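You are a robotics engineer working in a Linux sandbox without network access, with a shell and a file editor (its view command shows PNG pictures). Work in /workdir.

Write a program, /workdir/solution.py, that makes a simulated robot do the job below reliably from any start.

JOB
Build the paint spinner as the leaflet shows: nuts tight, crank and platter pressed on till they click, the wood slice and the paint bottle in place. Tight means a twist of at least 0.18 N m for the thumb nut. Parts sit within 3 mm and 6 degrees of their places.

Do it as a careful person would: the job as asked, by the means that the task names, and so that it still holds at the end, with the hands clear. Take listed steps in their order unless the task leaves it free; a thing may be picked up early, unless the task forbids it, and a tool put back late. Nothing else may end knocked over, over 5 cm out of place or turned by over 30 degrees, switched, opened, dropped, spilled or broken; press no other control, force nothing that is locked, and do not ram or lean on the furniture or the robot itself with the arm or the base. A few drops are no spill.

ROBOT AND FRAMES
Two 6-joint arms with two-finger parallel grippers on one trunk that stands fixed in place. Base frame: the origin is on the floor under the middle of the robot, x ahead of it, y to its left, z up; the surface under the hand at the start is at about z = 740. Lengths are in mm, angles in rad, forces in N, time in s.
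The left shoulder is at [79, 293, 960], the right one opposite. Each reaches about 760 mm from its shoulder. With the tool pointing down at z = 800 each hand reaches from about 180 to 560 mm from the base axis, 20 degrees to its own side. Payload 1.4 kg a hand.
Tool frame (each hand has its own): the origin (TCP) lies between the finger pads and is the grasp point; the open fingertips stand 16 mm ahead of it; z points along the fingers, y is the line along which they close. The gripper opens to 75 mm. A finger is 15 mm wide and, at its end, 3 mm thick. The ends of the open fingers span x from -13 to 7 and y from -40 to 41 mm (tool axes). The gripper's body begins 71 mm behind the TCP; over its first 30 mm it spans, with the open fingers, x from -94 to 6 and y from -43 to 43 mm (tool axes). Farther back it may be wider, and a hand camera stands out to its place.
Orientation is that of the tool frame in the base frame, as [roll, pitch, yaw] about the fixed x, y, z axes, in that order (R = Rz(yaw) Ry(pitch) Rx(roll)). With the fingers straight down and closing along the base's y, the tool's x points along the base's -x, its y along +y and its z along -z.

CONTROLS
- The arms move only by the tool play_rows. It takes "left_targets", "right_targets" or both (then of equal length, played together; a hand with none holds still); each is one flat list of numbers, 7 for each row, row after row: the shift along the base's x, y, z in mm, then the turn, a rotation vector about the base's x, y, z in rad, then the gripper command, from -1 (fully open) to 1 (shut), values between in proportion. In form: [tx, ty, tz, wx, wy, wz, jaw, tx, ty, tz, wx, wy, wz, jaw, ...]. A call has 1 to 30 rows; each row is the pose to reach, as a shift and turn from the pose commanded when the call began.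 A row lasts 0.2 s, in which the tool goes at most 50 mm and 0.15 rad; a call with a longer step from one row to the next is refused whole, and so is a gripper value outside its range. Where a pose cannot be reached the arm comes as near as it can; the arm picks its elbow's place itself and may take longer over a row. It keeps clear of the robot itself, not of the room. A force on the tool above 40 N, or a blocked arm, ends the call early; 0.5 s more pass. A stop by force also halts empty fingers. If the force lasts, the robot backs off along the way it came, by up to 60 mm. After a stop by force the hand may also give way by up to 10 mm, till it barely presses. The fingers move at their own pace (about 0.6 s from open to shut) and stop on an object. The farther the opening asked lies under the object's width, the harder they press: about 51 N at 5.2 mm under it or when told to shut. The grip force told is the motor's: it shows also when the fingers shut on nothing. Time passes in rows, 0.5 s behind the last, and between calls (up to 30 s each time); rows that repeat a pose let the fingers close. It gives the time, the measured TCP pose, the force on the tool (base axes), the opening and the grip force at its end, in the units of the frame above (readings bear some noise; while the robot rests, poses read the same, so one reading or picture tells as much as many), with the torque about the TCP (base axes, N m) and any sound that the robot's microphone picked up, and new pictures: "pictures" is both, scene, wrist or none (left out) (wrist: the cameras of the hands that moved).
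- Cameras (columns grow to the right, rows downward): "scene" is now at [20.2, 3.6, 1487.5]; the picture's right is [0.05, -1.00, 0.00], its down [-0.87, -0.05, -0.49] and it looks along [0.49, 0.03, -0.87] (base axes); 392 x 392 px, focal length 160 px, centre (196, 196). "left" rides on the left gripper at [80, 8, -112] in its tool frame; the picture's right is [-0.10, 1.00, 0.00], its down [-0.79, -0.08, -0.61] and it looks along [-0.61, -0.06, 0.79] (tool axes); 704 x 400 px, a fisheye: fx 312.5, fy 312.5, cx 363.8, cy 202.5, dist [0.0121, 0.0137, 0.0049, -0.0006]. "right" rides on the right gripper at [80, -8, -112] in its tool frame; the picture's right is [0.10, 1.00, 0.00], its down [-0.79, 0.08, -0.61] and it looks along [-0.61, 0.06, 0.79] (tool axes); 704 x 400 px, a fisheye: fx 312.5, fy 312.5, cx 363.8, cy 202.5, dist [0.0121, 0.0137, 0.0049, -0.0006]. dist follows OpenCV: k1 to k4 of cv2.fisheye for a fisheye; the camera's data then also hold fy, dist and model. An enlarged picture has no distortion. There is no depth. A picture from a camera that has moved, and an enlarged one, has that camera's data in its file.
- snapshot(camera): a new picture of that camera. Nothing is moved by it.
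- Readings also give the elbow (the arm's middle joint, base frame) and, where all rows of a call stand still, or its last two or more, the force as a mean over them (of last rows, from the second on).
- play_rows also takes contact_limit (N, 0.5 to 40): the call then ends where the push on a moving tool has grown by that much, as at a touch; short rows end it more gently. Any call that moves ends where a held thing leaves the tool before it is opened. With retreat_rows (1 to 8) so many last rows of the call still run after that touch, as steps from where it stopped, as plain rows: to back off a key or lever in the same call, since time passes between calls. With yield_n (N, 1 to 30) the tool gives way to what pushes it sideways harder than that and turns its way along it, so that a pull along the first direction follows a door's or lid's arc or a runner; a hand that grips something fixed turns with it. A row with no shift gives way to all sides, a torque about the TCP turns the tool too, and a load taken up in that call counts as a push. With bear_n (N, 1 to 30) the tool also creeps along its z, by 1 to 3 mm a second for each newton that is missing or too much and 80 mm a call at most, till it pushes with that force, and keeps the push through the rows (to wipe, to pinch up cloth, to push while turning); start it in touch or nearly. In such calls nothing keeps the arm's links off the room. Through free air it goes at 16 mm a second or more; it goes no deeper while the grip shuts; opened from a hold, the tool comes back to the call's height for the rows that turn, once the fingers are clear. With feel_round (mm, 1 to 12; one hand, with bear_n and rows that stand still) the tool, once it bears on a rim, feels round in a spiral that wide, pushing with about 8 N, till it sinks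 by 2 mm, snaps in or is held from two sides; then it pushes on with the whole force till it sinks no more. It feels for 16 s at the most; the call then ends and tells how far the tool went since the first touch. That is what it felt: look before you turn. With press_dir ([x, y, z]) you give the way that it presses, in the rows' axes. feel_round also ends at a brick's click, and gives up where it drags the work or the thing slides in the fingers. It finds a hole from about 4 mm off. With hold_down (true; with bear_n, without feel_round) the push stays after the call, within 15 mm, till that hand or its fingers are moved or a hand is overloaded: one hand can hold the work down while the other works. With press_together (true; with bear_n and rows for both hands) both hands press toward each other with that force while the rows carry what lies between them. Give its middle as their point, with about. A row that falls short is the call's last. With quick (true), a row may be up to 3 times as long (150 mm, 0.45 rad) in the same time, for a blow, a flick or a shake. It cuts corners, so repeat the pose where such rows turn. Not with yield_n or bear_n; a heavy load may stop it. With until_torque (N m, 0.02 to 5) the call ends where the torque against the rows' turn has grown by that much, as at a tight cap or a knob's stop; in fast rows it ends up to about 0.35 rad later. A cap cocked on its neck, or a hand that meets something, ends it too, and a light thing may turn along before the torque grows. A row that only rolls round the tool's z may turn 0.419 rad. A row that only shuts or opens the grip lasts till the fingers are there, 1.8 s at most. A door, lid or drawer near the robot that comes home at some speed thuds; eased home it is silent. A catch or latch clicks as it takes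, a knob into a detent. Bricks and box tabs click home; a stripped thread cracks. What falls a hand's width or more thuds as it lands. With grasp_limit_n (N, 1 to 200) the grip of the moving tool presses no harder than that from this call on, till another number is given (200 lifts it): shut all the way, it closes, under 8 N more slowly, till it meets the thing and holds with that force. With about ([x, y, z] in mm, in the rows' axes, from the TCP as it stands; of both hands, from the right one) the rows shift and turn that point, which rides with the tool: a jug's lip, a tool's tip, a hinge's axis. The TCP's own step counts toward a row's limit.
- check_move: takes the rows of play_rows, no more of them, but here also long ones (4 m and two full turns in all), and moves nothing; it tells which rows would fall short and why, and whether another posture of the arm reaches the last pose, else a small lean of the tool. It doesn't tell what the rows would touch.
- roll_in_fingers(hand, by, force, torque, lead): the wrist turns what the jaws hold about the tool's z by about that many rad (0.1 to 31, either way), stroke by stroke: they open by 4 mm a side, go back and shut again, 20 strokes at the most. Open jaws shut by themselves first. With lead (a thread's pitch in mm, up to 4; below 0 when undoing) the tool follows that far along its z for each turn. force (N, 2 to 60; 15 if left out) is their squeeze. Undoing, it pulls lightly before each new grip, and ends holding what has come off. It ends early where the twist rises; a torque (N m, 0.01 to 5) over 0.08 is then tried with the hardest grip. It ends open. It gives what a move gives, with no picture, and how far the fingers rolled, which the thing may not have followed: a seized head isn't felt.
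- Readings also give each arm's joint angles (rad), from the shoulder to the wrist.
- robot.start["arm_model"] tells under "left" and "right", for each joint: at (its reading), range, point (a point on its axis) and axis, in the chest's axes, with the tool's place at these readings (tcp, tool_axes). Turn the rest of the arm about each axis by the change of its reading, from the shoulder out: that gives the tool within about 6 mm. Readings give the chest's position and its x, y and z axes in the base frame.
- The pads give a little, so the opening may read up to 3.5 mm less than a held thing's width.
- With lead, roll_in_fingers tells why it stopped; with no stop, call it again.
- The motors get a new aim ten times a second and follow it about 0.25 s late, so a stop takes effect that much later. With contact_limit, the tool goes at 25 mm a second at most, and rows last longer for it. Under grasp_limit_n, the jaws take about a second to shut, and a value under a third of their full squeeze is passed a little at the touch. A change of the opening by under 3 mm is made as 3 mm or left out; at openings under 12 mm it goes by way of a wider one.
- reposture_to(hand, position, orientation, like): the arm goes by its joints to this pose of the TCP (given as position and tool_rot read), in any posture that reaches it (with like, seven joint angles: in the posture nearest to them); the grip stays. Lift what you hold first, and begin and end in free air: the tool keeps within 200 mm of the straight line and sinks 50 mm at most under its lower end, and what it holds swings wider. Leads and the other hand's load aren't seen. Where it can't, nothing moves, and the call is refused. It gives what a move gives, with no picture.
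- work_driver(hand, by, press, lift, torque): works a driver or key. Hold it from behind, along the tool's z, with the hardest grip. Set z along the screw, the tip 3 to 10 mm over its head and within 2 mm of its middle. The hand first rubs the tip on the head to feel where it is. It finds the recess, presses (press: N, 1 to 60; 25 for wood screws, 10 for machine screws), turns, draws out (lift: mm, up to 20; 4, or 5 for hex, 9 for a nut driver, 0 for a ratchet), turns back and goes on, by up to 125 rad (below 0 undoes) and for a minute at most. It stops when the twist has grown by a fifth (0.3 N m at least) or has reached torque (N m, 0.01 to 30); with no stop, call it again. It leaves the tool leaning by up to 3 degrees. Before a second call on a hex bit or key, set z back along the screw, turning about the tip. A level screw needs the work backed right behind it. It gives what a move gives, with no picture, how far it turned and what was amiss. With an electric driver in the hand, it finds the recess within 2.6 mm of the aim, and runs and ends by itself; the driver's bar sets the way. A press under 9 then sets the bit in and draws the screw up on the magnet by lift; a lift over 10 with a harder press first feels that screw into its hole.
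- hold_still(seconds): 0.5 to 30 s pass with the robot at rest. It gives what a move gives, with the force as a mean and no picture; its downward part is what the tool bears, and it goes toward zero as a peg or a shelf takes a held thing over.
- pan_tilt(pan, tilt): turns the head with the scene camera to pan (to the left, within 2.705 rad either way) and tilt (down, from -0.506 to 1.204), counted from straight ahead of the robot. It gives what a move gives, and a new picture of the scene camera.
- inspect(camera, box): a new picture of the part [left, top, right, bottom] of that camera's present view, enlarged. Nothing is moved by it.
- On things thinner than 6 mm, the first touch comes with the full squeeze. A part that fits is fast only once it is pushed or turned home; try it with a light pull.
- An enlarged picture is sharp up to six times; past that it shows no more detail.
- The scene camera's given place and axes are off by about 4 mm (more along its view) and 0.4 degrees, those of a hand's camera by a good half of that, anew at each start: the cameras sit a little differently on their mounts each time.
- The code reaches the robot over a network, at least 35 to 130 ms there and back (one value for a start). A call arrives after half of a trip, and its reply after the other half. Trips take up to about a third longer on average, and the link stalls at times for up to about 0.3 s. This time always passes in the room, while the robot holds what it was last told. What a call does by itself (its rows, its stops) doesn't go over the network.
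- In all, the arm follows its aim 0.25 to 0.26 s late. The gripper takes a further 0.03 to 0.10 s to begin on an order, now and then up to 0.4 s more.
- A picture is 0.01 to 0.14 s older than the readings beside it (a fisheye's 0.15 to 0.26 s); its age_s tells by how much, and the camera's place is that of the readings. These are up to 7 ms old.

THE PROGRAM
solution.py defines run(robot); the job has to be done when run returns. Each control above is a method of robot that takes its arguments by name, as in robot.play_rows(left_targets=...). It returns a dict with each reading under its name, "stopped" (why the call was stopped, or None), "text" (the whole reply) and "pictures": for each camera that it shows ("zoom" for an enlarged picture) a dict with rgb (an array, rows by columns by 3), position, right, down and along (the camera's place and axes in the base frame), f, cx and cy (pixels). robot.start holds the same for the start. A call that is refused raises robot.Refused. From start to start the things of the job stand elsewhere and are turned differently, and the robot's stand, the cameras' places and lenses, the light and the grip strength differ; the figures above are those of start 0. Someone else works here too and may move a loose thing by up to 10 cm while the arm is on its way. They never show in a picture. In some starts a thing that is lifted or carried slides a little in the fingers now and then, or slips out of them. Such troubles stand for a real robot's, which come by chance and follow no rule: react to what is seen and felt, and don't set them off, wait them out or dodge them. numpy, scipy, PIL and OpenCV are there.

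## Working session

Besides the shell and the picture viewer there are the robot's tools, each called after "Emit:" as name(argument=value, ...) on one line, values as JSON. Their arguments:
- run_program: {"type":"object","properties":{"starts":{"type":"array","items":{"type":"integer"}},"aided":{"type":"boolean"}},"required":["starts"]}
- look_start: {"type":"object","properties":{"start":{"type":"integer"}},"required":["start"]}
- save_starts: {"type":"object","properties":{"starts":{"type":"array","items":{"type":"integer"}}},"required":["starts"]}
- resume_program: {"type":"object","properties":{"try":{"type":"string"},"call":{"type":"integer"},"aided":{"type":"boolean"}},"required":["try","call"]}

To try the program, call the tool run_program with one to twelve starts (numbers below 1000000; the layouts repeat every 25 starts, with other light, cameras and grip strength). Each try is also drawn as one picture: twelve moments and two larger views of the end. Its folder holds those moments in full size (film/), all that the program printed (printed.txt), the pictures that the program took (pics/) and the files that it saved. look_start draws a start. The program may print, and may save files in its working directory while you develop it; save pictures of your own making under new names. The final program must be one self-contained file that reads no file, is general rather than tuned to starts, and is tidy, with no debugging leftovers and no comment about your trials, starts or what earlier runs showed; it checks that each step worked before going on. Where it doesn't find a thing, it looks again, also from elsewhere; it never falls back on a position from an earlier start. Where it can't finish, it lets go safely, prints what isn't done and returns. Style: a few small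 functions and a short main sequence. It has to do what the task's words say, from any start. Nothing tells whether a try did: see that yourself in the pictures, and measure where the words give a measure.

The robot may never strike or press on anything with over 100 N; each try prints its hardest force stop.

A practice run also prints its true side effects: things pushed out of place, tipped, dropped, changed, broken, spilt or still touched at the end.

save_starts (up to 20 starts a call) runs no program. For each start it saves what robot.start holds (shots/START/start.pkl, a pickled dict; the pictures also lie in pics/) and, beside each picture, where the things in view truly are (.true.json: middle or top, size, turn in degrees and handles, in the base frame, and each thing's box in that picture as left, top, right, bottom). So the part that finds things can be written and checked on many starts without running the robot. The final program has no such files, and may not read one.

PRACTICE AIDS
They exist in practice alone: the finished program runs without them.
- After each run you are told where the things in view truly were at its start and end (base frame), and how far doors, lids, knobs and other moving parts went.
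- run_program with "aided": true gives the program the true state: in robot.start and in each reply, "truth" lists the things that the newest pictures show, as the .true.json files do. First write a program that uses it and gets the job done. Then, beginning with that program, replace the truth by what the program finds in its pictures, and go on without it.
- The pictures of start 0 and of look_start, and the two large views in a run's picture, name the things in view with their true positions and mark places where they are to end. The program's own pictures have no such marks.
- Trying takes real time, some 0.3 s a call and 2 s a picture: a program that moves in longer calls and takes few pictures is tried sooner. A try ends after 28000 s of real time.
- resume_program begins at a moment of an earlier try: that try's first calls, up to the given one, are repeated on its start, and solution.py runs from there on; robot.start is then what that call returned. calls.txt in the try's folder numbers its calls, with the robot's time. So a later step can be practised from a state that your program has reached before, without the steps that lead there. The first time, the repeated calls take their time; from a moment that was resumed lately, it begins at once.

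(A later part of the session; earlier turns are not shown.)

```bash
cd /workdir/dev; cat src/a_geom.py src/b_view.py src/d_parts.py
```

```text
import copy
import itertools
from collections import Counter
from contextlib import suppress
from dataclasses import dataclass

import cv2
import numpy as np
from scipy.spatial.transform import Rotation

TABLE_Z = 740.0
DEG = np.pi / 180
UP = np.array([0.0, 0.0, 1.0])


# ---------------------------------------------------------------- poses (4 x 4 matrices, mm)

def rot(vector):
    return Rotation.from_rotvec(vector).as_matrix()


def rotvec(matrix):
    return Rotation.from_matrix(matrix).as_rotvec()


def pose(position=(0, 0, 0), rotation=np.eye(3)):
    out = np.eye(4)
    out[:3, :3], out[:3, 3] = rotation, position
    return out


def upright(x, y, z, yaw=0.0):
    return pose((x, y, z), rot(UP * yaw))


def yaw_of(frame):
    return np.arctan2(frame[1, 0], frame[0, 0])


def inv(frame):
    return pose(-frame[:3, :3].T @ frame[:3, 3], frame[:3, :3].T)


def apply(frame, points):
    return np.asarray(points) @ frame[:3, :3].T + frame[:3, 3]


def apart(a, b):
    """Level distance between two poses."""
    return np.linalg.norm(a[:2, 3] - b[:2, 3])


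def lean_of(frame):
    return np.arccos(np.clip(frame[2, 2], -1, 1))


def shifted(frame, shift):
    return pose(frame[:3, 3] + shift, frame[:3, :3])


def wrap(angle, period=2 * np.pi):
    return (angle + period / 2) % period - period / 2


def unit(vectors):
    return vectors / (np.linalg.norm(vectors, axis=-1, keepdims=True) + 1e-9)


# ---------------------------------------------------------------- kinematics

SHOULDER = {"left": np.array([60.0, 300.0, 960.0]), "right": np.array([60.0, -300.0, 960.0])}
SHOULDER_OFFSET, UPPER_ARM, FOREARM, WRIST_LINK = 20.0, 264.0, 252.2, 74.0
WRIST_IN_TOOL = np.array([-44.0, 0.0, -166.3])
TOOL_DOWN = np.diag([-1.0, 1.0, -1.0])


def tool_rotation(heading, tilt):
    """Fingers down, closing level and across the heading, tips leaning ahead by tilt."""
    return rot(UP * heading) @ rot([0, -tilt, 0]) @ TOOL_DOWN


def inverse_kinematics(side, tool):
    """Swing, shoulder, elbow bend, wrist pitch, wrist side and roll for tool poses, and the arm's stretch."""
    x, y, z = (tool[..., :3, :3] @ WRIST_IN_TOOL + tool[..., :3, 3] - SHOULDER[side]).T
    swing = np.arctan2(y, x)
    hand = rot(-np.multiply.outer(swing, UP)) @ tool[..., :3, :3] @ TOOL_DOWN
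    lean, aside = np.arctan2(-hand[..., 0, 2], hand[..., 2, 2]), np.arcsin(np.clip(-hand[..., 1, 2], -1, 1))
    roll = np.arctan2(hand[..., 1, 0], hand[..., 1, 1])
    out = np.hypot(x, y) - SHOULDER_OFFSET - WRIST_LINK * np.sin(lean)
    up = z + WRIST_LINK * np.cos(lean)
    stretch = np.hypot(out, up)
    bend = np.arccos(np.clip((stretch ** 2 - UPPER_ARM ** 2 - FOREARM ** 2) / (2 * UPPER_ARM * FOREARM), -1, 1))
    shoulder = np.arctan2(out, up) - np.arctan2(FOREARM * np.sin(bend), UPPER_ARM + FOREARM * np.cos(bend))
    return np.array([swing, shoulder, bend, np.pi - 0.240 - shoulder - bend - lean, aside, roll]), stretch


def forward_kinematics(side, joints):
    swing, shoulder, bend, pitch, aside, roll = joints
    lean = np.pi - 0.240 - shoulder - bend - pitch
    out = UPPER_ARM * np.sin(shoulder) + FOREARM * np.sin(shoulder + bend) + WRIST_LINK * np.sin(lean)
    up = UPPER_ARM * np.cos(shoulder) + FOREARM * np.cos(shoulder + bend) - WRIST_LINK * np.cos(lean)
    rotation = Rotation.from_euler("ZYX", [swing, -lean, aside]).as_matrix() @ rot(UP * roll) @ TOOL_DOWN
    wrist = SHOULDER[side] + rot(UP * swing) @ [out + SHOULDER_OFFSET, 0, up]
    return pose(wrist - rotation @ WRIST_IN_TOOL, rotation)


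# ---------------------------------------------------------------- pictures

class View:
    """A picture with its lens and the camera's pose in the world."""

    def __init__(self, picture):
        self.rgb = np.ascontiguousarray(picture["rgb"])
        self.focal, self.centre = picture["f"], np.array([picture["cx"], picture["cy"]]) - 0.5
        self.dist = picture.get("dist")
        u, _, v = np.linalg.svd(np.array([picture["right"], picture["down"], picture["along"]], float).T)
        self.frame = pose(picture["position"], u @ v)
        self.free = np.full(self.rgb.shape[:2], 255, np.uint8)
        self.smoothed = {}

    def tones(self, scale):
        """The picture smoothed for its scale in pixels a millimetre, with contrast alike in light and shade."""
        sigma = max(0.6, round(0.15 * scale, 1))
        if sigma not in self.smoothed:
            self.smoothed[sigma] = np.log(blur(self.rgb.astype(np.float32), sigma) + 25)
        return self.smoothed[sigma]

    def without(self, things, margin):
        """The same view with these things masked out."""
        view = copy.copy(self)
        view.free = self.free.copy()
        for thing in things:
            for layer in thing.shape.layers:
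                view.hide(apply(thing.frame, layer.hull), margin)
        return view

    def nudged(self, step):
        view = copy.copy(self)
        view.frame = nudged(self.frame, step, self.frame[:3, 3])
        return view

    def pixels(self, local):
        """Pixels of points given in the camera's axes; points behind it land far outside."""
        if self.dist is None:
            return self.centre + self.focal * local[..., :2] / np.maximum(local[..., 2:], 1e-3)
        radius = np.linalg.norm(local[..., :2], axis=-1, keepdims=True) + 1e-9
        angle = np.arctan2(radius, local[..., 2:])
        bent = angle * np.polyval([*self.dist[::-1], 1], angle ** 2)
        return self.centre + self.focal * local[..., :2] * np.where(angle < 1.12, bent, 9) / radius

    def project(self, points):
        return self.pixels(apply(inv(self.frame), points))

    def sample(self, image, pixels):
        return cv2.remap(image, np.clip(pixels, -9, 9999).astype(np.float32), None, cv2.INTER_LINEAR)

    def sees(self, pixels):
        return self.sample(self.free, np.atleast_3d(pixels.T).T).reshape(pixels.shape[:-1]) == 255

    def hide(self, points, margin=2):
        """Mark the convex outline of these world points as not to be used."""
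        local = apply(inv(self.frame), points)
        pixels = self.pixels(local[local[:, 2] > 5])
        pixels = pixels[np.abs(pixels).max(axis=1) < 2500]
        if len(pixels) > 2:
            hull = cv2.convexHull(np.round(pixels).astype(np.int32))
            cv2.fillConvexPoly(self.free, hull, 0)
            cv2.polylines(self.free, [hull], True, 0, 2 * margin)


def blur(image, sigma, valid=None):
    if valid is None:
        return cv2.GaussianBlur(image, (0, 0), sigma)
    weight = valid.astype(np.float32)
    return blur(image * weight[..., None], sigma) / (blur(weight, sigma)[..., None] + 1e-4)


def grain(rgb, valid):
    """Fine brightness and colour pattern of a surface, free of shading and exposure."""
    logs = np.log(rgb.astype(np.float32) + 10)
    logs = np.dstack([logs[..., 1], 2 * (logs[..., 0] - logs[..., 2])])
    return np.tanh((blur(logs, 0.9, valid) - blur(logs, 6, valid)) * 10) * valid[..., None]


def robust_step(jacobian, residual, scale, prior, offset):
    """Gauss-Newton step with Cauchy weights; prior holds the standard deviation of each unknown."""
    step = np.zeros(len(prior))
    for width in (4, 2, 1, 1, 1):
        miss = (residual - jacobian @ step).reshape(len(residual), -1)
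        weight = 1 / (1 + (miss ** 2).sum(axis=1) / (width * scale) ** 2)
        rows = (jacobian.T * np.sqrt(weight) / scale).T.reshape(-1, len(prior))
        wanted = (residual.T * np.sqrt(weight) / scale).T.ravel()
        normal = rows.T @ rows + np.diag(1 / prior ** 2)
        step = np.linalg.solve(normal, rows.T @ wanted - offset / prior ** 2)
    return step, weight, np.linalg.inv(normal)


def nudged(frame, step, pivot):
    """The frame after a small shift and a turn about the pivot."""
    return pose(pivot + step[:3], rot(step[3:])) @ pose(-pivot) @ frame


def motion_jacobian(points, pivot):
    """How points move with the six numbers that nudged() takes."""
    turn = np.cross(np.eye(3), (points - pivot)[:, None, :]).transpose(0, 2, 1)
    return np.concatenate([np.broadcast_to(np.eye(3), turn.shape), turn], axis=2)


def table_jacobian(places, eye):
    """How the table points that a camera sees move when it is nudged."""
    rays = places - eye
    level = np.broadcast_to(np.eye(2), (len(rays), 2, 2))
    return np.concatenate([level, -(rays[:, :2] / rays[:, 2:])[..., None]], axis=2) @ motion_jacobian(places, eye)


class TableMap:
    """The table top seen from straight above, one pixel a millimetre. Its wood grain tells where a hand camera is."""

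    ORIGIN, SHAPE, HALF = np.array([100, -760]), (800, 1520), 14

    def __init__(self, views):
        rows, columns = np.indices(self.SHAPE, np.float32)
        self.grid = np.dstack([rows + self.ORIGIN[0], columns + self.ORIGIN[1], 0 * rows + TABLE_Z]).astype(np.float32)
        self.eye = views[0].frame[:3, 3]
        self.rgb, self.seen = np.zeros(self.grid.shape, np.float32), np.zeros(self.SHAPE, bool)
        for view in views:
            self.paste(view)
        cy, cx = self.eye[:2] - self.ORIGIN + 0.5
        self.view = View({"rgb": self.rgb, "f": self.eye[2] - TABLE_Z, "cx": cx, "cy": cy, "position": self.eye,
                          "right": (0, 1, 0), "down": (1, 0, 0), "along": (0, 0, -1)})
        self.view.free = self.seen * np.uint8(255)
        self.grain = self.usable = None

    def paste(self, view):
        pixels = view.project(self.grid)
        rgb, inside = view.sample(view.rgb, pixels).astype(np.float32), view.sees(pixels)
        shared = inside & self.seen
        if shared.sum() > 200:
            rgb *= np.median((self.rgb[shared] + 1) / (rgb[shared] + 1), axis=0)
        new = inside & ~self.seen
        self.rgb[new], self.seen[new] = rgb[new], True

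    def cell(self, points):
        return np.clip(np.round(np.asarray(points)[..., :2] - self.ORIGIN).astype(int), 0, np.array(self.SHAPE) - 1)

    def learn_grain(self, bare):
        self.usable, self.grain = bare, grain(self.rgb, bare)

    def matches(self, view, reach):
        """Patches of the picture found again on the map: their places, shifts and how sharply these are fixed."""
        eye, half = view.frame[:3, 3], self.HALF
        span = min(420.0, 3.5 * (eye[2] - TABLE_Z))
        edge = half + reach
        low = np.maximum(self.cell(eye - span), edge)
        high = np.minimum(self.cell(eye + span), np.array(self.SHAPE) - edge - 1)
        area = np.s_[low[0]:high[0], low[1]:high[1]]
        grid = self.grid[area]
        pixels = view.project(grid)
        valid = view.sees(pixels) & (np.linalg.norm(grid[..., :2] - eye[:2], axis=2) < span)
        flat = grain(view.sample(blur(view.rgb, max(0.3, 0.4 * view.focal / (1.5 * (eye[2] - TABLE_Z)))), pixels), valid)
        whole = cv2.blur((valid & self.usable[area]).astype(np.float32), (2 * half + 1,) * 2, borderType=cv2.BORDER_CONSTANT)
        stride = max(8, int(np.sqrt((whole > 0.9).sum() / (150 if reach > 6 else 350))))
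        found = []
        for i, j in np.argwhere(whole[half:-half:stride, half:-half:stride] > 0.9) * stride + half:
            row, column = low + (i, j)
            score = cv2.matchTemplate(self.grain[row - edge:row + edge + 1, column - edge:column + edge + 1],
                                      flat[i - half:i + half + 1, j - half:j + half + 1], cv2.TM_CCORR_NORMED)
            a, b = np.unravel_index(score.argmax(), score.shape)
            if score[a, b] < 0.6 or min(a, b) == 0 or max(a, b) == 2 * reach:
                continue
            s = score[a - 1:a + 2, b - 1:b + 2].astype(float)
            cross = (s[0, 2] + s[2, 0] - s[0, 0] - s[2, 2]) / 4
            curve = np.array([[2 * s[1, 1] - s[0, 1] - s[2, 1], cross], [cross, 2 * s[1, 1] - s[1, 0] - s[1, 2]]])
            if np.linalg.eigvalsh(curve)[0] > 0.002:
                fine = np.linalg.solve(curve, [(s[2, 1] - s[0, 1]) / 2, (s[1, 2] - s[1, 0]) / 2]).clip(-1, 1)
                sharp = np.linalg.cholesky(curve / (1.02 - s[1, 1]) / 2).T
                found.append((grid[i, j], np.array([a, b]) - reach + fine, sharp))
        return [np.array(column, float) for column in zip(*found)]

    def locate(self, view, reach):
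        """Correct the view's pose; returns the covariance of the fix about the camera, or None."""
        start, offset = view.frame, np.zeros(6)
        prior = np.array([3, 3, 3, 0.02, 0.02, 0.02]) * reach / 6
        for window in [w for w in (30, 12, 5) if w <= reach] + [2]:
            found = self.matches(view, window)
            if not found or len(found[0]) < 12:
                break
            places, shifts, sharp = found
            if window > 5:
                _, agree = cv2.findHomography(places[:, :2], places[:, :2] + shifts, cv2.RANSAC, 2.0)
                if agree is None or agree.sum() < 12:
                    break
                places, shifts, sharp = (column[agree.ravel() > 0] for column in found)
            eye = view.frame[:3, 3]
            step, weight, spread = robust_step(sharp @ table_jacobian(places, eye), (sharp @ shifts[..., None])[..., 0],
                                               0.1 * window + 0.1, prior, offset)
            view.frame, offset = nudged(view.frame, step, eye), offset + step
            if window == 2 and (weight > 0.5).sum() >= 12:
                self.quality = (weight > 0.5).sum(), len(weight)  # dbg
                return spread
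        view.frame = start
        return None

    def tilt_error(self, views):
        """The turn of the scene camera that makes the map agree with these located hand pictures."""
        rows, misses = [], []
        for k, view in enumerate(views):
            places, shifts, sharp = self.matches(view, 3)
            row = np.zeros((len(places), 2, 2 + 6 * len(views)))
            row[..., :2] = -table_jacobian(places, self.eye)[..., 3:5]
            row[..., 2 + 6 * k:8 + 6 * k] = table_jacobian(places, view.frame[:3, 3])
            rows.append(sharp @ row)
            misses.append((sharp @ shifts[..., None])[..., 0])
        prior = np.r_[0.01, 0.01, [10, 10, 10, 0.03, 0.03, 0.03] * len(views)]
        return robust_step(np.vstack(rows), np.vstack(misses), 0.3, prior, 0 * prior)[0][:2]


# ---------------------------------------------------------------- the kit (outlines stop short of the bevels)

BOARD_TOP, ROW_Y, WELL = 18.0, 5.0, (112.0, -43.0)
STUDS, AXLES = (-122.0, 122.0), (-60.2, 6.4, 48.5)
ROUND = 0


@dataclass(eq=False)
class Pinch:
    """A way to take hold of a thing."""
    width: float             # between the fingers
    height: float            # of the fingertips over the thing's underside
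    at: tuple = (0.0, 0.0)
    turns: tuple = (0.0,)

    @property
    def opening(self):
        return min(75.0, self.width + 14)


@dataclass(eq=False)
class Kind:
    name: str
    count: int
    tint: tuple              # logarithm of its colour over that of the table's wood
    symmetry: int            # how often it looks the same in a full turn
    shape: Shape
    pinches: list
    least: float = 0.18      # evidence that a picture has to give of it

    def alike(self, frame):
        """The poses that put such a thing in the same place."""
        count = self.symmetry or 24
        return frame[..., None, :, :] @ [upright(0, 0, 0, 2 * np.pi * k / count) for k in range(count)]


@dataclass(eq=False)
class Thing:
    kind: Kind
    frame: np.ndarray
    shape: Shape


def gear(teeth, height):
    pitch = 1.75 * teeth
    flank = (pitch - 4.5, 2.3), (pitch - 0.4, 2.4), (pitch + 2.85, 0.7)
    return Shape(Layer(0.4, 9.6, cog(teeth, *flank)), Layer(9.6, height - 0.8, circle(8.9), circle(4.25)))


def base_shape():
    layers = [Layer(0.5, 17.5, rectangle(280, 134), circle(14.9, *WELL))]
    for places, radius, tip, height in (STUDS, 2.9, 2.0, 61.0), (AXLES, 3.95, 2.5, 45.6):
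        for x in places:
            layers += [Layer(BOARD_TOP, height - 2.7, circle(radius, x, ROW_Y)),
                       Layer(height - 0.2, height, circle(tip, x, ROW_Y))]
    return Shape(*layers)


def cover_shape():
    holes = [circle(3.75, x) for x in STUDS] + [circle(9.8, x) for x in AXLES]
    return Shape(Layer(0.5, 7.5, rectangle(272, 42), *holes), Layer(7.5, 11.1, circle(14.9, AXLES[2]), holes[-1]))


def ring(low, high, *radii):
    return Layer(low, high, *map(circle, radii))


def tube(height, outer, inner):
    return Shape(ring(0.65, height - 0.75, outer, inner), ring(height - 0.7, height, outer - 0.6, inner + 0.65))


def nut_shape():
    def dodecagons(*radii):
        return [circle(radius, corners=12, first=15 * DEG) for radius in radii]

    return Shape(Layer(4.5, 12.3, *dodecagons(13, 3.3)), Layer(12.3, 13, *dodecagons(12.4, 3.9)))


def crank_shape():
    arm = np.vstack([circle(18, corners=12)[3:10], circle(8.5, 31.5, corners=12)[[10, 11, 0, 1, 2]]])
    handle = [Layer(z - 1, z, circle(radius, 31.5)) for z, radius in ((18.7, 6.4), (35.1, 7.4), (39.1, 4.95))]
    return Shape(Layer(12.5, 18.4, arm), ring(1.5, 8.7, 17.9), *handle)


BASE = Kind("base", 1, (0.27, 0.27, 0.3), 1, base_shape(), [Pinch(8, 22, (AXLES[1], ROW_Y), np.arange(24) * 15 * DEG)])
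COVER = Kind("cover", 1, (-0.56, -0.07, 0.72), 1, cover_shape(), [Pinch(42, 1.5, (0, 0), (0, np.pi))], 0.36)
GUARD = Kind("splash guard", 1, (0.11, 0.29, 0.58), ROUND,
             Shape(ring(1, 34.6, 54, 50.8), ring(0.8, 2.6, 50.8, 15.6)), [Pinch(3, 22, (0, 52.4), (0, np.pi))])
LARGE_GEAR = Kind("large gear", 1, (0.31, 0.29, -0.7), 24, gear(24, 38), [Pinch(18, 15)])
PLATTER = Kind("platter", 1, (-0.86, 0.13, 0.5), ROUND,
               Shape(ring(16.5, 20.5, 28.9, 24.8), ring(13.5, 16.5, 28.9), ring(0.8, 13.5, 13)), [Pinch(58, 10)])
MEDIUM_GEAR = Kind("medium gear", 1, (-0.72, 0, -0.18), 14, gear(14, 21), [Pinch(18, 11.5)])
SLICE = Kind("wood slice", 1, (0.41, 0.44, 0.48), ROUND, Shape(ring(15.6, 16.1, 21.9), ring(0.8, 14.9, 24)), [Pinch(48, 7)])
SMALL_GEAR = Kind("small gear", 1, (-0.17, -1.0, -0.88), 10, gear(10, 38), [Pinch(18, 15)])
CRANK = Kind("crank", 1, (0.44, 0.11, -0.18), 1, crank_shape(),
             [Pinch(36, 4, (0, 0), (0, np.pi)), Pinch(58, 8, (11, 0), (-np.pi / 2, np.pi / 2))])
BOTTLE = Kind("paint bottle", 1, (0.19, 0.07, -1.35), ROUND,
              Shape(ring(1.1, 43.7, 14.1), ring(51.6, 61.8, 8.1), ring(61.8, 77.5, 1.6)), [Pinch(28, 30)])
NUT = Kind("thumb nut", 2, (0.1, 0.05, -0.55), 12, nut_shape(), [Pinch(25.5, 5.5)])
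WASHER = Kind("washer", 3, (0.32, 0.5, 0.8), ROUND, tube(8, 11, 4.35), [Pinch(22, 1.5)])
SLEEVE = Kind("sleeve", 2, (-1.2, -1.05, -0.73), ROUND, tube(22, 9, 3.35), [Pinch(18, 4)])
PUSH_POINT = Kind("point to push on", 0, (), ROUND, Shape(ring(0, 0, 1)), [Pinch(0, 0, (3, 0))])
GEARS = LARGE_GEAR, MEDIUM_GEAR, SMALL_GEAR
KINDS = BASE, COVER, GUARD, LARGE_GEAR, PLATTER, MEDIUM_GEAR, SLICE, SMALL_GEAR, CRANK, BOTTLE, NUT, WASHER, SLEEVE


@dataclass(eq=False)
class Seat:
    """A part's place on the base. Entry is the height over it at which the part first meets its pin or rim,
    rise the height at which it rests until it is screwed or pressed home."""
    kind: Kind
    x: float
    y: float
    z: float
    entry: float
    rise: float = 0.0
    yaw: float = 0.0
    tried: bool = False

    def frame(self):
        return upright(self.x, self.y, self.z + self.rise, self.yaw)


def assembly(seats):
    return Shape(*BASE.shape.layers, *(layer.moved(seat.frame()) for seat in seats for layer in seat.kind.shape.layers))


def leaflet_steps():
    large, medium, small = AXLES
    return [*(Seat(WASHER, x, ROW_Y, 18, 27.6) for x in AXLES),
            *(Seat(kind, x, ROW_Y, 26, 19.6) for kind, x in zip(GEARS, AXLES)),
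            *(Seat(SLEEVE, x, ROW_Y, 18, 43) for x in STUDS),
            Seat(COVER, 0, ROW_Y, 40, 24),
            *(Seat(NUT, x, ROW_Y, 48, 7.5, rise=5.5) for x in STUDS),
            Seat(CRANK, large, ROW_Y, 55, 7, rise=2),
            Seat(GUARD, small, ROW_Y, 48, 4),
            Seat(PLATTER, small, ROW_Y, 55, 7, rise=2),
            Seat(SLICE, small, ROW_Y, 70.5, 5),
            Seat(BOTTLE, *WELL, 6, 12)]


# ---------------------------------------------------------------- the hand (tool frame)

# Cross-sections of a finger: z, x on the camera's side, x on the far side, thickness.
FINGER = np.array([[16, 5.6, -1.9, 2.9], [10, 6, -8.9, 3.7], [0, 7, -17.2, 4.7], [-10, 8, -23.9, 5.4],
                   [-28, 9, -34.8, 10.8], [-45, 10, -75.8, 17.1], [-60, 12, -94, 23]])
BODY = box_points((-94, 10), (-48, 48), (-68, -100), step=15)


def finger_sections(width, sign):
    return np.array([box_points((near, far), (sign * width / 2, sign * (width / 2 + thick)), (z, z))[::2]
                     for z, near, far, thick in FINGER])


def hand_points(width):
    """Points all over the fingers, the gripper's body, its camera and the camera's line of sight."""
    points = [BODY, box_points((68, 94), (-22, 22), (-98, -126), step=11), np.linspace((28, 0, -35), (80, 0, -112), 10)]
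    for z in np.r_[16:-12:-3, -15:-60:-6]:
        near, far, thick = (np.interp(-z, -FINGER[:, 0], column) for column in FINGER.T[1:])
        side = box_points((near, far - 3), (width / 2, width / 2 + thick), (z, z), step=7)[::2]
        points += [side, side * [1, -1, 1]]
    return np.vstack(points)


class FingerOutline:
    """The edges of the fingers that stand out in the hand's own picture."""

    def __init__(self, width):
        corners = [finger_sections(width, sign)[:-1] for sign in (1, -1)]
        lines = [np.vstack([c[::-1, 2], c[:1, 0], c[:, 1]]) for c in corners]
        ends = np.vstack([np.stack([line[:-1], line[1:]], axis=1) for line in lines])
        self.points = np.linspace(ends[:, 0], ends[:, 1], 17)[1::2].reshape(-1, 3)
        self.tangents = np.tile(unit(ends[:, 1] - ends[:, 0]), (8, 1))

    def edges(self, *_):
        return self.points, self.tangents
```

```bash
cd /workdir/dev; cat src/e_arm.py
```

```text
# ---------------------------------------------------------------- arms

class Failure(Exception):
    """A step did not go as planned."""


class Stopped(Failure):
    """A move ended early."""


def heading_of(tool):
    return np.arctan2(-tool[0, 1], tool[1, 1])


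class Arm:
    """One arm. Its readings are off by a shift and by a few degrees in the wrist's joints; pictures tell by how much.
    Its joints trail their commands, so each is led by its lag in the way that it last went."""

    LAG = np.array([3, 13, 9, 5, 4, 5]) * 1e-3

    def __init__(self, bench, side):
        self.bench, self.side, self.opening = bench, side, 75.0
        self.slip, self.twist = np.zeros(3), np.zeros(6)
        self.held = self.pinch = self.grasp = self.source = None
        self.misses = Counter()
        self.start_afresh()
        view = View(bench.state["pictures"][side])
        fingers, _ = refine([view], FingerOutline(self.told("width")), self.aim, (3, 3, 3, 1e-5, 1e-5, 1e-5),
                            windows=(5, 3, 1.5, 1))
        self.mount = inv(fingers) @ view.frame
        self.first_view, self.first_reading = self.masked(view), self.aim

    def start_afresh(self):
        self.aim, self.lead, self.sag = self.reading(), np.zeros(6), np.zeros(6)
        self.start_from_here()

    def start_from_here(self):
        """Let the next move begin where the hand is, not where it was sent."""
        self.goal = inverse_kinematics(self.side, self.reading())[0]

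    def told(self, name):
        return self.bench.state[f"{self.side}_{name}"]

    def holds(self):
        return max(self.pinch.width - 4.5, 0.7) < self.told("width") < self.pinch.width + 3

    def reading(self):
        return pose(self.told("position"), Rotation.from_euler("xyz", self.told("tool_rot")).as_matrix())

    def joints(self, tools):
        """The joint readings, and the arm's stretch, at true poses of the tool."""
        joints, stretch = inverse_kinematics(self.side, pose(-self.slip) @ tools)
        return (joints.T - self.twist).T, stretch

    def pose_at(self, joints):
        return shifted(forward_kinematics(self.side, joints + self.twist), self.slip)

    def tool(self):
        return self.pose_at(inverse_kinematics(self.side, self.reading())[0])

    def learn(self, camera, reading):
        """Take over the correction that a located picture gives."""
        true, joints = camera @ inv(self.mount), inverse_kinematics(self.side, reading)[0]
        wrists = [Rotation.from_matrix(rot(-UP * joints[0]) @ frame[:3, :3] @ TOOL_DOWN) for frame in (true, reading)]
        self.twist[3:] = wrap(wrists[0].as_euler("YXZ") - wrists[1].as_euler("YXZ"))
        self.slip = self.slip + true[:3, 3] - self.pose_at(joints)[:3, 3]

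    def reaches(self, tools, spare=0.0):
        """Whether the arm is long enough for these poses; spare (1 for a working pose) leaves room for corrections."""
        joints, stretch = self.joints(tools)
        return (stretch < 514 - 12 * spare) & (joints[3] < 1.52 - 0.04 * spare)

    def clears_trunk(self, tools):
        wrist, link, camera = (tools[:, :3] @ [*point, 1] - self.slip for point in (WRIST_IN_TOOL, (-44, 0, -240), (80, 0, -112)))
        return (np.minimum(wrist, link)[:, 0] > 255) & (np.linalg.norm((camera - SHOULDER[self.side])[:, :2], axis=1) > 105)

    def line(self, start, end, step):
        """Poses along a straight line, turning the way that the wrist can."""
        swings = [self.joints(frame)[0][0] for frame in (start, end)]
        turn = swings[1] + wrap(heading_of(end) - swings[1]) - swings[0] - wrap(heading_of(start) - swings[0])
        shift, rest = end[:3, 3] - start[:3, 3], rotvec(rot(-UP * turn) @ end[:3, :3] @ start[:3, :3].T)
        count = int(max(np.linalg.norm(shift) / step, np.hypot(turn, np.linalg.norm(rest)) / min(0.125, step / 80))) + 1
        return [pose(start[:3, 3] + shift * part, rot(UP * turn * part) @ rot(rest * part) @ start[:3, :3])
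                for part in np.arange(1, count + 1) / count]

    def drawn_in(self, frame):
        inward = unit((SHOULDER[self.side] - frame[:3, 3]) * [1, 1, 0])
        for _ in range(200):
            if self.reaches(frame):
                break
            frame = shifted(frame, inward)
        return frame

    def play(self, aims, **options):
        """Play commanded poses, one a row, or more where a row would be too long."""
        rows = []
        for last, aim in zip([self.aim] + aims, aims):
            move = inv(last) @ aim
            fits = np.linalg.norm(move[:3, 3]) < 49 and np.linalg.norm(rotvec(move[:3, :3])) < 0.147
            rows += [aim] if fits else self.line(last, aim, 45)
        jaw = float(np.clip(1 - self.opening / 37.5, -1, 1))
        for part in np.array_split(rows, (len(rows) + 20) // 21):
            targets = [[*(aim[:3, 3] - self.aim[:3, 3]), *rotvec(aim[:3, :3] @ self.aim[:3, :3].T), jaw] for aim in part]
            reply = self.bench.call("play_rows", **{f"{self.side}_targets": np.ravel(targets).tolist()}, **options)
            self.aim = part[-1]
            if reply["stopped"]:
                self.start_afresh()
                raise Stopped(reply["stopped"])

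    def move(self, *targets, step=35, pause=True, **options):
        """Go through true poses of the tool."""
        aims = []
        for target in targets:
            for frame in self.line(self.pose_at(self.goal), target, step):
                last, self.goal = self.goal, self.joints(self.drawn_in(frame))[0]
                self.lead = np.clip(self.lead + (self.goal - last) / 2e-3, -1, 1)
                aim = forward_kinematics(self.side, self.goal + self.lead * self.LAG)
                aims.append(nudged(aim, self.sag, aim[:3, 3]))
            aims += aims[-1:] * pause
        self.play(aims, **options)

    def settle(self, target, level=1.2, height=2.0):
        """Go to a pose in free air, again and again till the hand is that near it."""
        for _ in range(4):
            self.move(target, step=6)
            goal, tool = self.pose_at(self.goal), self.tool()
            miss, turn = (goal - tool)[:3, 3], rotvec(goal[:3, :3] @ tool[:3, :3].T)
            note("  settle", miss, turn / DEG, self.sag[:3], self.sag[3:] / DEG)  # dbg
            if np.linalg.norm(miss[:2]) < level and abs(miss[2]) < height and np.linalg.norm(turn) < 1.2 * DEG:
                break
            self.sag = np.clip(self.sag + 0.9 * np.r_[miss, turn] - 0.7 * np.r_[miss.clip(-5, 5), turn.clip(-DEG, DEG)], -20, 20)
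            self.start_from_here()

    def set_jaw(self, width, **options):
        self.opening = width
        self.play([self.aim] * 3, **options)

    def picture(self, box=None):
        """The hand camera's picture, or an enlarged part of it."""
        if box is None:
            return self.masked(View(self.bench.call("snapshot", camera=self.side)["pictures"][self.side]))
        return self.masked(View(self.bench.call("inspect", camera=self.side, box=list(map(float, box)))["pictures"]["zoom"]))

    def masked(self, view):
        """The view at the camera's true pose, with the hand itself masked out."""
        tool = self.tool()
        view.frame = tool @ self.mount
        view.call = len(LOGGED.log) - 1  # dbg
        for sign in (1, -1):
            sections = finger_sections(self.told("width"), sign)
            for pair in zip(sections, sections[1:]):
                view.hide(apply(tool, np.vstack(pair)), int(view.focal / 130))
        view.hide(apply(tool, BODY), 6)
        return view
```

```bash
cd /workdir/dev; cat src/g_plan.py src/h_bench.py
```

```text
# ---------------------------------------------------------------- planning who grips what, and how

TILTS = np.array([-12, 0, 10, 20, 30, 37, 42, 47, 50, 53, 55, 60]) * DEG
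STEEP = 48 * DEG
RELAY_COST = 4.0


@dataclass
class Carry:
    """One arm takes a thing, with the tool at grip in the thing's frame, from one pose to another."""
    cost: float
    arm: Arm = None
    number: int = 0
    pinch: Pinch = None
    grip: np.ndarray = None
    start: np.ndarray = None
    end: np.ndarray = None
    to_seat: bool = False


def grips_of(kind):
    """Poses of the tool in the thing's frame, their tilts and their pinches. A steep grip reaches for a far thing:
    it takes it short of its middle, and high enough to keep the camera off the table."""
    grips = []
    for pinch, tilt in itertools.product(kind.pinches, TILTS):
        height, short = pinch.height - 7.5 * min(tilt, 0), 6 - 7.7 * tilt
        if tilt > STEEP:
            height, short = max(height, 7 + 88 * np.sin(tilt) - 114 * np.cos(tilt)), 3 + 0.12 * pinch.width
            if kind.symmetry == 1 or height > kind.shape.height - 6:
                continue
        for turn in pinch.turns:
            rotation, lowest = tool_rotation(turn, tilt), [*pinch.at, height] - rot(UP * turn)[:, 0] * short
            grips.append((pose(lowest - rotation @ [FINGER[0, 1], 0, FINGER[0, 0]], rotation), tilt, pinch))
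    return map(np.array, zip(*grips))


def reach_costs(arms, tools, rise, spare=1.0):
    """For each arm, the cost of working at these tool poses and up to rise above them."""
    low = tools.reshape(-1, 4, 4)
    costs = []
    for arm in arms:
        joints, stretch = arm.joints(low)
        fine = arm.reaches(low, spare) & arm.reaches(pose(UP * rise) @ low, spare) & arm.clears_trunk(low)
        fine &= (np.abs(joints[5]) < 1.9) & (np.abs(joints[4]) < 1.0) & (joints[3] > -1.3)
        cost = 0.25 * joints[5] ** 2 + (np.maximum(stretch - 480, 0) / 25) ** 2 + np.maximum(stretch - 502, 0)
        costs.append(np.where(fine, cost, np.inf))
    return np.reshape(costs, (2, *tools.shape[:-2]))


def clearances(tools, width, things):
    """How near the hand comes to any of the things at each tool pose; the fingertips may skim a surface."""
    points = hand_points(width) @ tools[:, :3, :3].transpose(0, 2, 1) + tools[:, None, :3, 3]
    points[..., 2] = np.maximum(points[..., 2], points[..., 2].min(axis=1, keepdims=True) + 6)
    gaps = np.full(points.shape[:2], 15.0)
    for thing in things:
        if np.linalg.norm(tools[0, :2, 3] - thing.frame[:2, 3]) < thing.shape.radius + 280:
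            local = apply(inv(thing.frame), points)
            near = (np.hypot(local[..., 0], local[..., 1]) < thing.shape.radius + 15) & (local[..., 2] < thing.shape.height + 15)
            gaps[near] = np.min([gaps[near]] + [layer.gap(local[near]) for layer in thing.shape.layers], axis=0)
    return gaps.min(axis=1)


class Holds:
    """The cost of each arm's each grip on a thing at one pose, and the turn of the thing that goes with it.
    The hand has to reach up to rise above it; a tilt of lean costs 1."""

    def __init__(self, arms, kind, frame, obstacles, rise=30, lean=0.7, spare=1.0):
        self.arms, (self.grips, tilts, self.pinches), frames = arms, grips_of(kind), kind.alike(frame)
        tools = frames @ self.grips[:, None]
        costs = reach_costs(arms, tools, rise, spare) + ((tilts / lean) ** 2 + 2 * (tilts > STEEP))[:, None]
        gaps = np.zeros(costs.shape[1:])
        for pinch in kind.pinches:
            usable = (costs.min(axis=0) < 50) & (self.pinches == pinch)[:, None]
            if usable.any():
                gaps[usable] = clearances(tools[usable], pinch.opening, obstacles)
        costs += np.where(gaps > 2, 6 / np.maximum(gaps, 2), np.inf)
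        self.costs, self.frames = costs.min(axis=2), frames[costs.argmin(axis=2)]
        self.costs += 1.5 * (self.pinches != kind.pinches[0])
        self.costs += [[0.7 * arm.misses[kind, number] for number in range(len(tilts))] for arm in arms]

    def carry_to(self, other):
        costs = self.costs + other.costs
        side, k = best = np.unravel_index(costs.argmin(), costs.shape)
        return Carry(costs[best], self.arms[side], k, self.pinches[k], self.grips[k], self.frames[best], other.frames[best])


def room_at(table, top, obstacles, shape, frames):
    """How far a shape at each of these poses stays from the obstacles and the table's edge."""
    free = np.uint8(top)
    for thing in obstacles:
        cv2.fillConvexPoly(free, cv2.convexHull(np.int32(table.cell(apply(thing.frame, thing.shape.hull))[:, ::-1])), 0)
    cells = table.cell(shape.footprint() @ frames[:, :3, :3].transpose(0, 2, 1) + frames[:, None, :3, 3])
    return cv2.distanceTransform(free, cv2.DIST_L2, 5)[cells[..., 0], cells[..., 1]].min(axis=1)


def table_poses(xs, ys, yaws):
    turns = np.array([upright(0, 0, 0, yaw) for yaw in yaws])
    return (np.array([upright(x, y, TABLE_Z) for x in xs for y in ys])[:, None] @ turns).reshape(-1, 4, 4)


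def plan_relay(bench, thing, here, seated, keep_out=()):
    """Carry a thing to a free spot from where it goes on to its seat most easily."""
    kind, others = thing.kind, bench.others(thing)
    yaws = yaw_of(thing.frame) + np.arange(24 if kind.symmetry == 1 else 1) * 15 * DEG
    spots = table_poses(np.arange(200, 640, 20), np.arange(-540, 541, 30), yaws)
    room = room_at(bench.table, bench.top, others + list(keep_out), thing.shape, spots)
    spots, room = spots[room > 14], room[room > 14]
    extra = 25 / room + np.linalg.norm(spots[:, :2, 3] - thing.frame[:2, 3], axis=1) / 500
    grips, tilts, _ = grips_of(kind)
    frames = kind.alike(spots)[:, ::3]
    rough = np.dstack([reach_costs(bench.arms, frames @ grip, 30).min(axis=2) for grip in grips]) + (tilts / 0.7) ** 2
    first, second = ((rough + holds.costs[:, None]).min(axis=(0, 2)) for holds in (here, seated))
    carries = []
    for k in np.argsort(first + np.minimum(second, 3 * RELAY_COST) + extra)[:12]:
        there = Holds(bench.arms, kind, spots[k], others + list(keep_out))
        carries.append(here.carry_to(there))
        carries[-1].cost += min(there.carry_to(seated).cost, 3 * RELAY_COST) + extra[k] + RELAY_COST
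    return min(carries, key=lambda carry: carry.cost, default=Carry(np.inf))


def holds_on(bench, thing, obstacles):
    return Holds(bench.arms, thing.kind, thing.frame, obstacles, 10, spare=0.1)


def plan_aside(bench, thing, site, keep_out):
    """Carry a thing to a free spot that suits a base at this site."""
    seat = next(seat for seat in bench.steps if seat.kind is thing.kind)
    seated = Holds(bench.arms, thing.kind, site @ seat.frame(), [], seat.entry + 15, 0.25)
    return plan_relay(bench, thing, holds_on(bench, thing, bench.things), seated, keep_out)


def walled_in(bench, thing):
    """Whether the spinner, by the time that the thing is needed, will bar the hand's way to it."""
    turn = max(number for number, seat in enumerate(bench.steps) if seat.kind is thing.kind)
    built = Thing(BASE, bench.base.frame, assembly(bench.steps[:turn]))
    now, then = (holds_on(bench, thing, [base]).costs.min() for base in (bench.base, built))
    return then > now + 2 * RELAY_COST


def blocker_of(bench, thing):
    """A part that has to go before the hand can get at a thing, or None."""
    def free(obstacles):
        return np.isfinite(holds_on(bench, thing, obstacles).costs.min())

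    near = sorted(bench.loose(), key=lambda other: apart(other.frame, thing.frame))[1:6]
    return None if free(bench.things) else next((other for other in near if free(bench.others(other))), None)


def plan_carry(bench, thing, seat):
    """Straight to the seat where that is easy, else by way of the table."""
    here = holds_on(bench, thing, bench.things)
    seated = Holds(bench.arms, thing.kind, bench.base.frame @ seat.frame(), bench.others(thing), seat.entry + 15, 0.25)
    direct = here.carry_to(seated)
    direct.to_seat = True
    if direct.cost < seated.costs.min() + RELAY_COST + 3:
        return direct
    return min(direct, plan_relay(bench, thing, here, seated), key=lambda carry: carry.cost)


def sweep(start, end):
    """Poses on the way between two poses on the table."""
    turn = wrap(yaw_of(end) - yaw_of(start))
    return [upright(*(start[:3, 3] + part * (end[:3, 3] - start[:3, 3])), yaw_of(start) + part * turn)
            for part in np.linspace(0, 1, 6)]


def board_gaps(frames, thing):
    points = apply(thing.frame, thing.shape.footprint())
    return np.array([BASE.shape.layers[0].gap(apply(inv(frame), points)).min() for frame in frames])


def in_the_way(bench, site):
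    """The things that the base would come too near on its way to a site."""
    frames, found = sweep(bench.base.frame, site), []
    for thing in bench.others(bench.base):
        if min(apart(frame, thing.frame) for frame in frames) < BASE.shape.radius + thing.shape.radius + 20:
            gaps = board_gaps(frames, thing)
            if gaps[1:].min() < min(19, gaps[0] - 1):
                found.append(thing)
    return found


def strain(arms, sites):
    """How hard the pins of a base at these poses are to reach."""
    total = 0
    for x in STUDS + AXLES:
        pins = (sites @ [x, ROW_Y, 0, 1])[:, :2]
        reach = np.min([np.linalg.norm(pins - (SHOULDER[arm.side] + arm.slip)[:2], axis=1) for arm in arms], axis=0)
        total += (np.maximum(reach - 450, 0) / 8 if x in STUDS else np.maximum(reach - 480, 0) / 35) ** 2
    return total


def plan_site(bench):
    """Where the base is best built on: where it stands, or near by once some things are out of the way."""
    base = bench.base.frame
    sites = table_poses(base[0, 3] + np.arange(-240, 1, 10), base[1, 3] + np.arange(-160, 161, 20),
                        yaw_of(base) + np.arange(-9, 10) * 10 * DEG)
    sites = sites[(room_at(bench.table, bench.top, [], BASE.shape, sites) > 10) & (strain(bench.arms, sites) < 6)]
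    corners = BASE.shape.layers[0].hull[::6]
    best = strain(bench.arms, base[None])[0], base
    costs = [RELAY_COST + np.linalg.norm(apply(site, corners) - apply(base, corners), axis=1).max() / 80 for site in sites]
    for cost, k in sorted(zip(costs + strain(bench.arms, sites), range(len(sites))))[:400]:
        if cost < best[0]:
            cost += sum(RELAY_COST / 2 if thing.kind else np.inf for thing in in_the_way(bench, sites[k]))
            best = min(best, (cost, sites[k]), key=lambda entry: entry[0])
    return best[1]


# ---------------------------------------------------------------- the robot at its table

NEAR_TABLE = (2.0, 2.0, 0.1, 1e-3, 1e-3, 0.05)
IN_HAND = (2.0, 0.3, 2.0, 0.02, 0.1, 0.02)    # between its pads a thing can slide and swing


class Bench:
    """The robot, the table and where the things on it are believed to be."""

    def __init__(self, robot):
        self.robot, self.state = robot, robot.start
        self.arms = [Arm(self, side) for side in SHOULDER]
        self.base, self.steps = Thing(BASE, np.eye(4), BASE.shape), leaflet_steps()
        self.things, self.mounted, self.parked, self.scene_error = [], [], set(), np.zeros(6)
        self.clicked = False

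    def call(self, control, **arguments):
        try:
            reply = getattr(self.robot, control)(**arguments)
        except self.robot.Refused as refusal:
            raise Failure(f"{control} was refused: {refusal}") from None
        if "left_position" in reply:
            self.state = reply
        self.clicked |= any(sound in str(reply.get("heard")) for sound in ("snap", "click"))
        return reply

    def others(self, thing):
        return [other for other in self.things if other is not thing]

    def loose(self):
        return [thing for thing in self.others(self.base) if thing.kind]

    def unfitted(self, kind):
        return kind.count - sum(seat.kind is kind for seat in self.mounted)

    def count_in(self, thing, seat):
        """From now on the thing is a part of the base."""
        self.mounted.append(seat)
        self.things = self.others(thing)
        self.base.shape = assembly(self.mounted)

    def travel(self, arm, target):
        """Up, across and down, clear of all that stands near the way."""
        here, needed = arm.tool(), 0.0
        way = np.linspace(here[:2, 3], target[:2, 3], 12)
        for thing in self.others(arm.held):
            if thing.kind and np.linalg.norm(way - thing.frame[:2, 3], axis=1).min() < thing.shape.radius + 140:
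                needed = max(needed, thing.shape.height)
        points = np.vstack([hand_points(75)] + ([apply(arm.grasp, arm.held.shape.hull)] if arm.held else []))
        ends = [shifted(end, UP * max(0, TABLE_Z + needed + 22 - apply(end, points)[:, 2].min())) for end in (here, target)]
        arm.move(*ends, target)

    def park(self, arm):
        if arm not in self.parked:
            sign = np.sign(SHOULDER[arm.side][1])
            self.travel(arm, pose((200, 540 * sign, 960), tool_rotation(0.9 * sign, 0)))
            self.parked.add(arm)

    def make_way_for(self, arm):
        self.park(self.arms[arm is self.arms[0]])
        self.parked.discard(arm)

    def scene_pictures(self):
        """Enlarged pictures that cover the table."""
        for arm in self.arms:
            self.park(arm)
        whole = View(self.call("pan_tilt", pan=0.0, tilt=1.0)["pictures"]["scene"])
        (_, far), (_, near), (left, _), (right, _) = whole.project(
            [(870, 0, TABLE_Z), (190, 0, TABLE_Z), (400, 660, TABLE_Z), (400, -660, TABLE_Z)])
        return [View(self.call("inspect", camera="scene", box=[u, v, u + 76, v + 76])["pictures"]["zoom"])
                for v in np.arange(far, near - 10, 68) for u in np.linspace(max(0, left), min(392, right) - 76, 5)]

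    def map_table(self, views, kinds):
        self.table = TableMap([view.nudged(self.scene_error) for view in views])
        survey = Survey(self.table)
        bases = survey.find(BASE, 1, self.base.shape, [seat.kind for seat in self.steps if seat.tried])
        if not bases:
            raise Failure("the base is not to be seen")
        self.base, self.top = bases[0], survey.top
        self.things = bases + [thing for kind in kinds for thing in survey.find(kind, self.unfitted(kind), kind.shape)]
        self.things += survey.leaflet()
        self.table.learn_grain(cv2.erode(np.uint8(survey.unclaimed & survey.wooden()), disc(3)) > 0)

    def calibrate(self):
        """Measure the scene camera's tilt and height, and then each arm's error, by the hands' first pictures."""
        def located():
            starts = [(arm, arm.first_view.without(self.things, 4)) for arm in self.arms]
            return {arm: view for arm, view in starts if self.table.locate(view, 30) is not None}

        views, self.scene_error = self.scene_pictures(), np.zeros(6)
        self.map_table(views, ())
        starts = list(located().values())
        self.scene_error = np.r_[0, 0, 0, self.table.tilt_error(starts) if starts else (0, 0), 0]
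        self.map_table(views, ())
        frame, _ = refine([self.table.view], BASE.shape, self.base.frame, (4, 4, 6, 1e-6, 1e-6, 0.02), windows=(1.5, 1, 1, 1))
        self.scene_error[2] = TABLE_Z - frame[2, 3]
        self.map_table(views, KINDS[1:])
        for arm, view in located().items():
            arm.learn(view.frame, arm.first_reading)
            note("start error", arm.side, arm.slip, arm.twist[3:] / DEG)  # dbg
        note("scene error", len(starts), self.scene_error[2], self.scene_error[3:5] / DEG)  # dbg

    def survey(self):
        """Find all things anew."""
        self.map_table(self.scene_pictures(), KINDS[1:])
        note("survey", len(self.things), self.base.frame[:2, 3], yaw_of(self.base.frame) / DEG)  # dbg

    def look(self, arm, *subjects):
        """The hand camera's picture, placed by the table's grain, and an enlarged one round these points."""
        self.call("hold_still", seconds=0.5)
        wide = arm.picture()
        if arm.held:
            arm.held.frame = arm.tool() @ arm.grasp
        bare = wide.without(self.things, 4)
        if any(self.table.locate(bare, reach) is not None for reach in (12, 30)):
            arm.learn(bare.frame, arm.reading())
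            wide.frame = bare.frame
            note("  fix", wide.call, self.table.quality, arm.slip, arm.twist[3:] / DEG)  # dbg
        else: note("  NO FIX", wide.call)  # dbg
        if arm.held:
            arm.held.frame = arm.tool() @ arm.grasp
            subjects += (apply(arm.held.frame, arm.held.shape.hull),)
        limit = np.array(wide.rgb.shape[1::-1]) - 1
        pixels = np.clip(wide.project(np.vstack(subjects)), 0, limit)
        low, high = pixels.min(axis=0), pixels.max(axis=0)
        size = np.clip((high - low).max() + 36, 120, limit[1])
        corner = np.clip((low + high - size) / 2, 0, limit - size)
        return wide, arm.picture([*corner, *(corner + size)])

    def find_again(self, arm, thing, views, reach, screens=()):
        """Bring the pose of a thing on the table up to date."""
        others = [other for other in self.others(thing) if apart(other.frame, thing.frame) < 180] + list(screens)
        turns = np.arange(-2, 3) * 2.0 / thing.shape.radius if thing.kind.symmetry == 1 else turns_of(thing.kind)
        _, frame = search(views[0], thing.shape, thing.frame, reach, turns, others)
        frame, share = refine(views, thing.shape, frame, NEAR_TABLE, others)
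        if thing.kind is not BASE:
            frame, share = refine(views[1:], thing.shape, frame, NEAR_TABLE, others, (0.8, 0.6))
        note("  see", thing.kind.name, frame[:3, 3] - thing.frame[:3, 3], wrap(yaw_of(frame) - yaw_of(thing.frame)) / DEG, "ev%.2f" % evidence(views, thing.shape, frame, others), share)  # dbg
        shot(views, thing.shape, frame, others, share)  # dbg
        if evidence(views, thing.shape, frame, others) < thing.kind.least:
            raise Failure(f"the {thing.kind.name} is not where it was")
        thing.frame = frame

    def check_grasp(self, arm, views):
        """Bring the pose of the held thing in the hand up to date."""
        view = copy.copy(views[1])
        view.frame = arm.mount
        grasp, share = refine([view], arm.held.shape, arm.grasp, IN_HAND, windows=(0.8, 0.6, 0.6))
        slid = refine([view], arm.held.shape, arm.grasp, IN_HAND, windows=(3, 2, 1.2, 0.8, 0.6))
        if slid[1] > share + 0.05:
            grasp, share = slid
        note("  grasp", grasp[:3, 3] - arm.grasp[:3, 3], rotvec(grasp[:3, :3] @ arm.grasp[:3, :3].T) / DEG, share, arm.told("width"))  # dbg
        shot(views, arm.held.shape, arm.tool() @ grasp, (), share)  # dbg
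        if share < 0.4:
            raise Failure(f"the {arm.held.kind.name} is not in the hand as it was")
        arm.grasp, arm.held.frame = grasp, arm.tool() @ grasp
```

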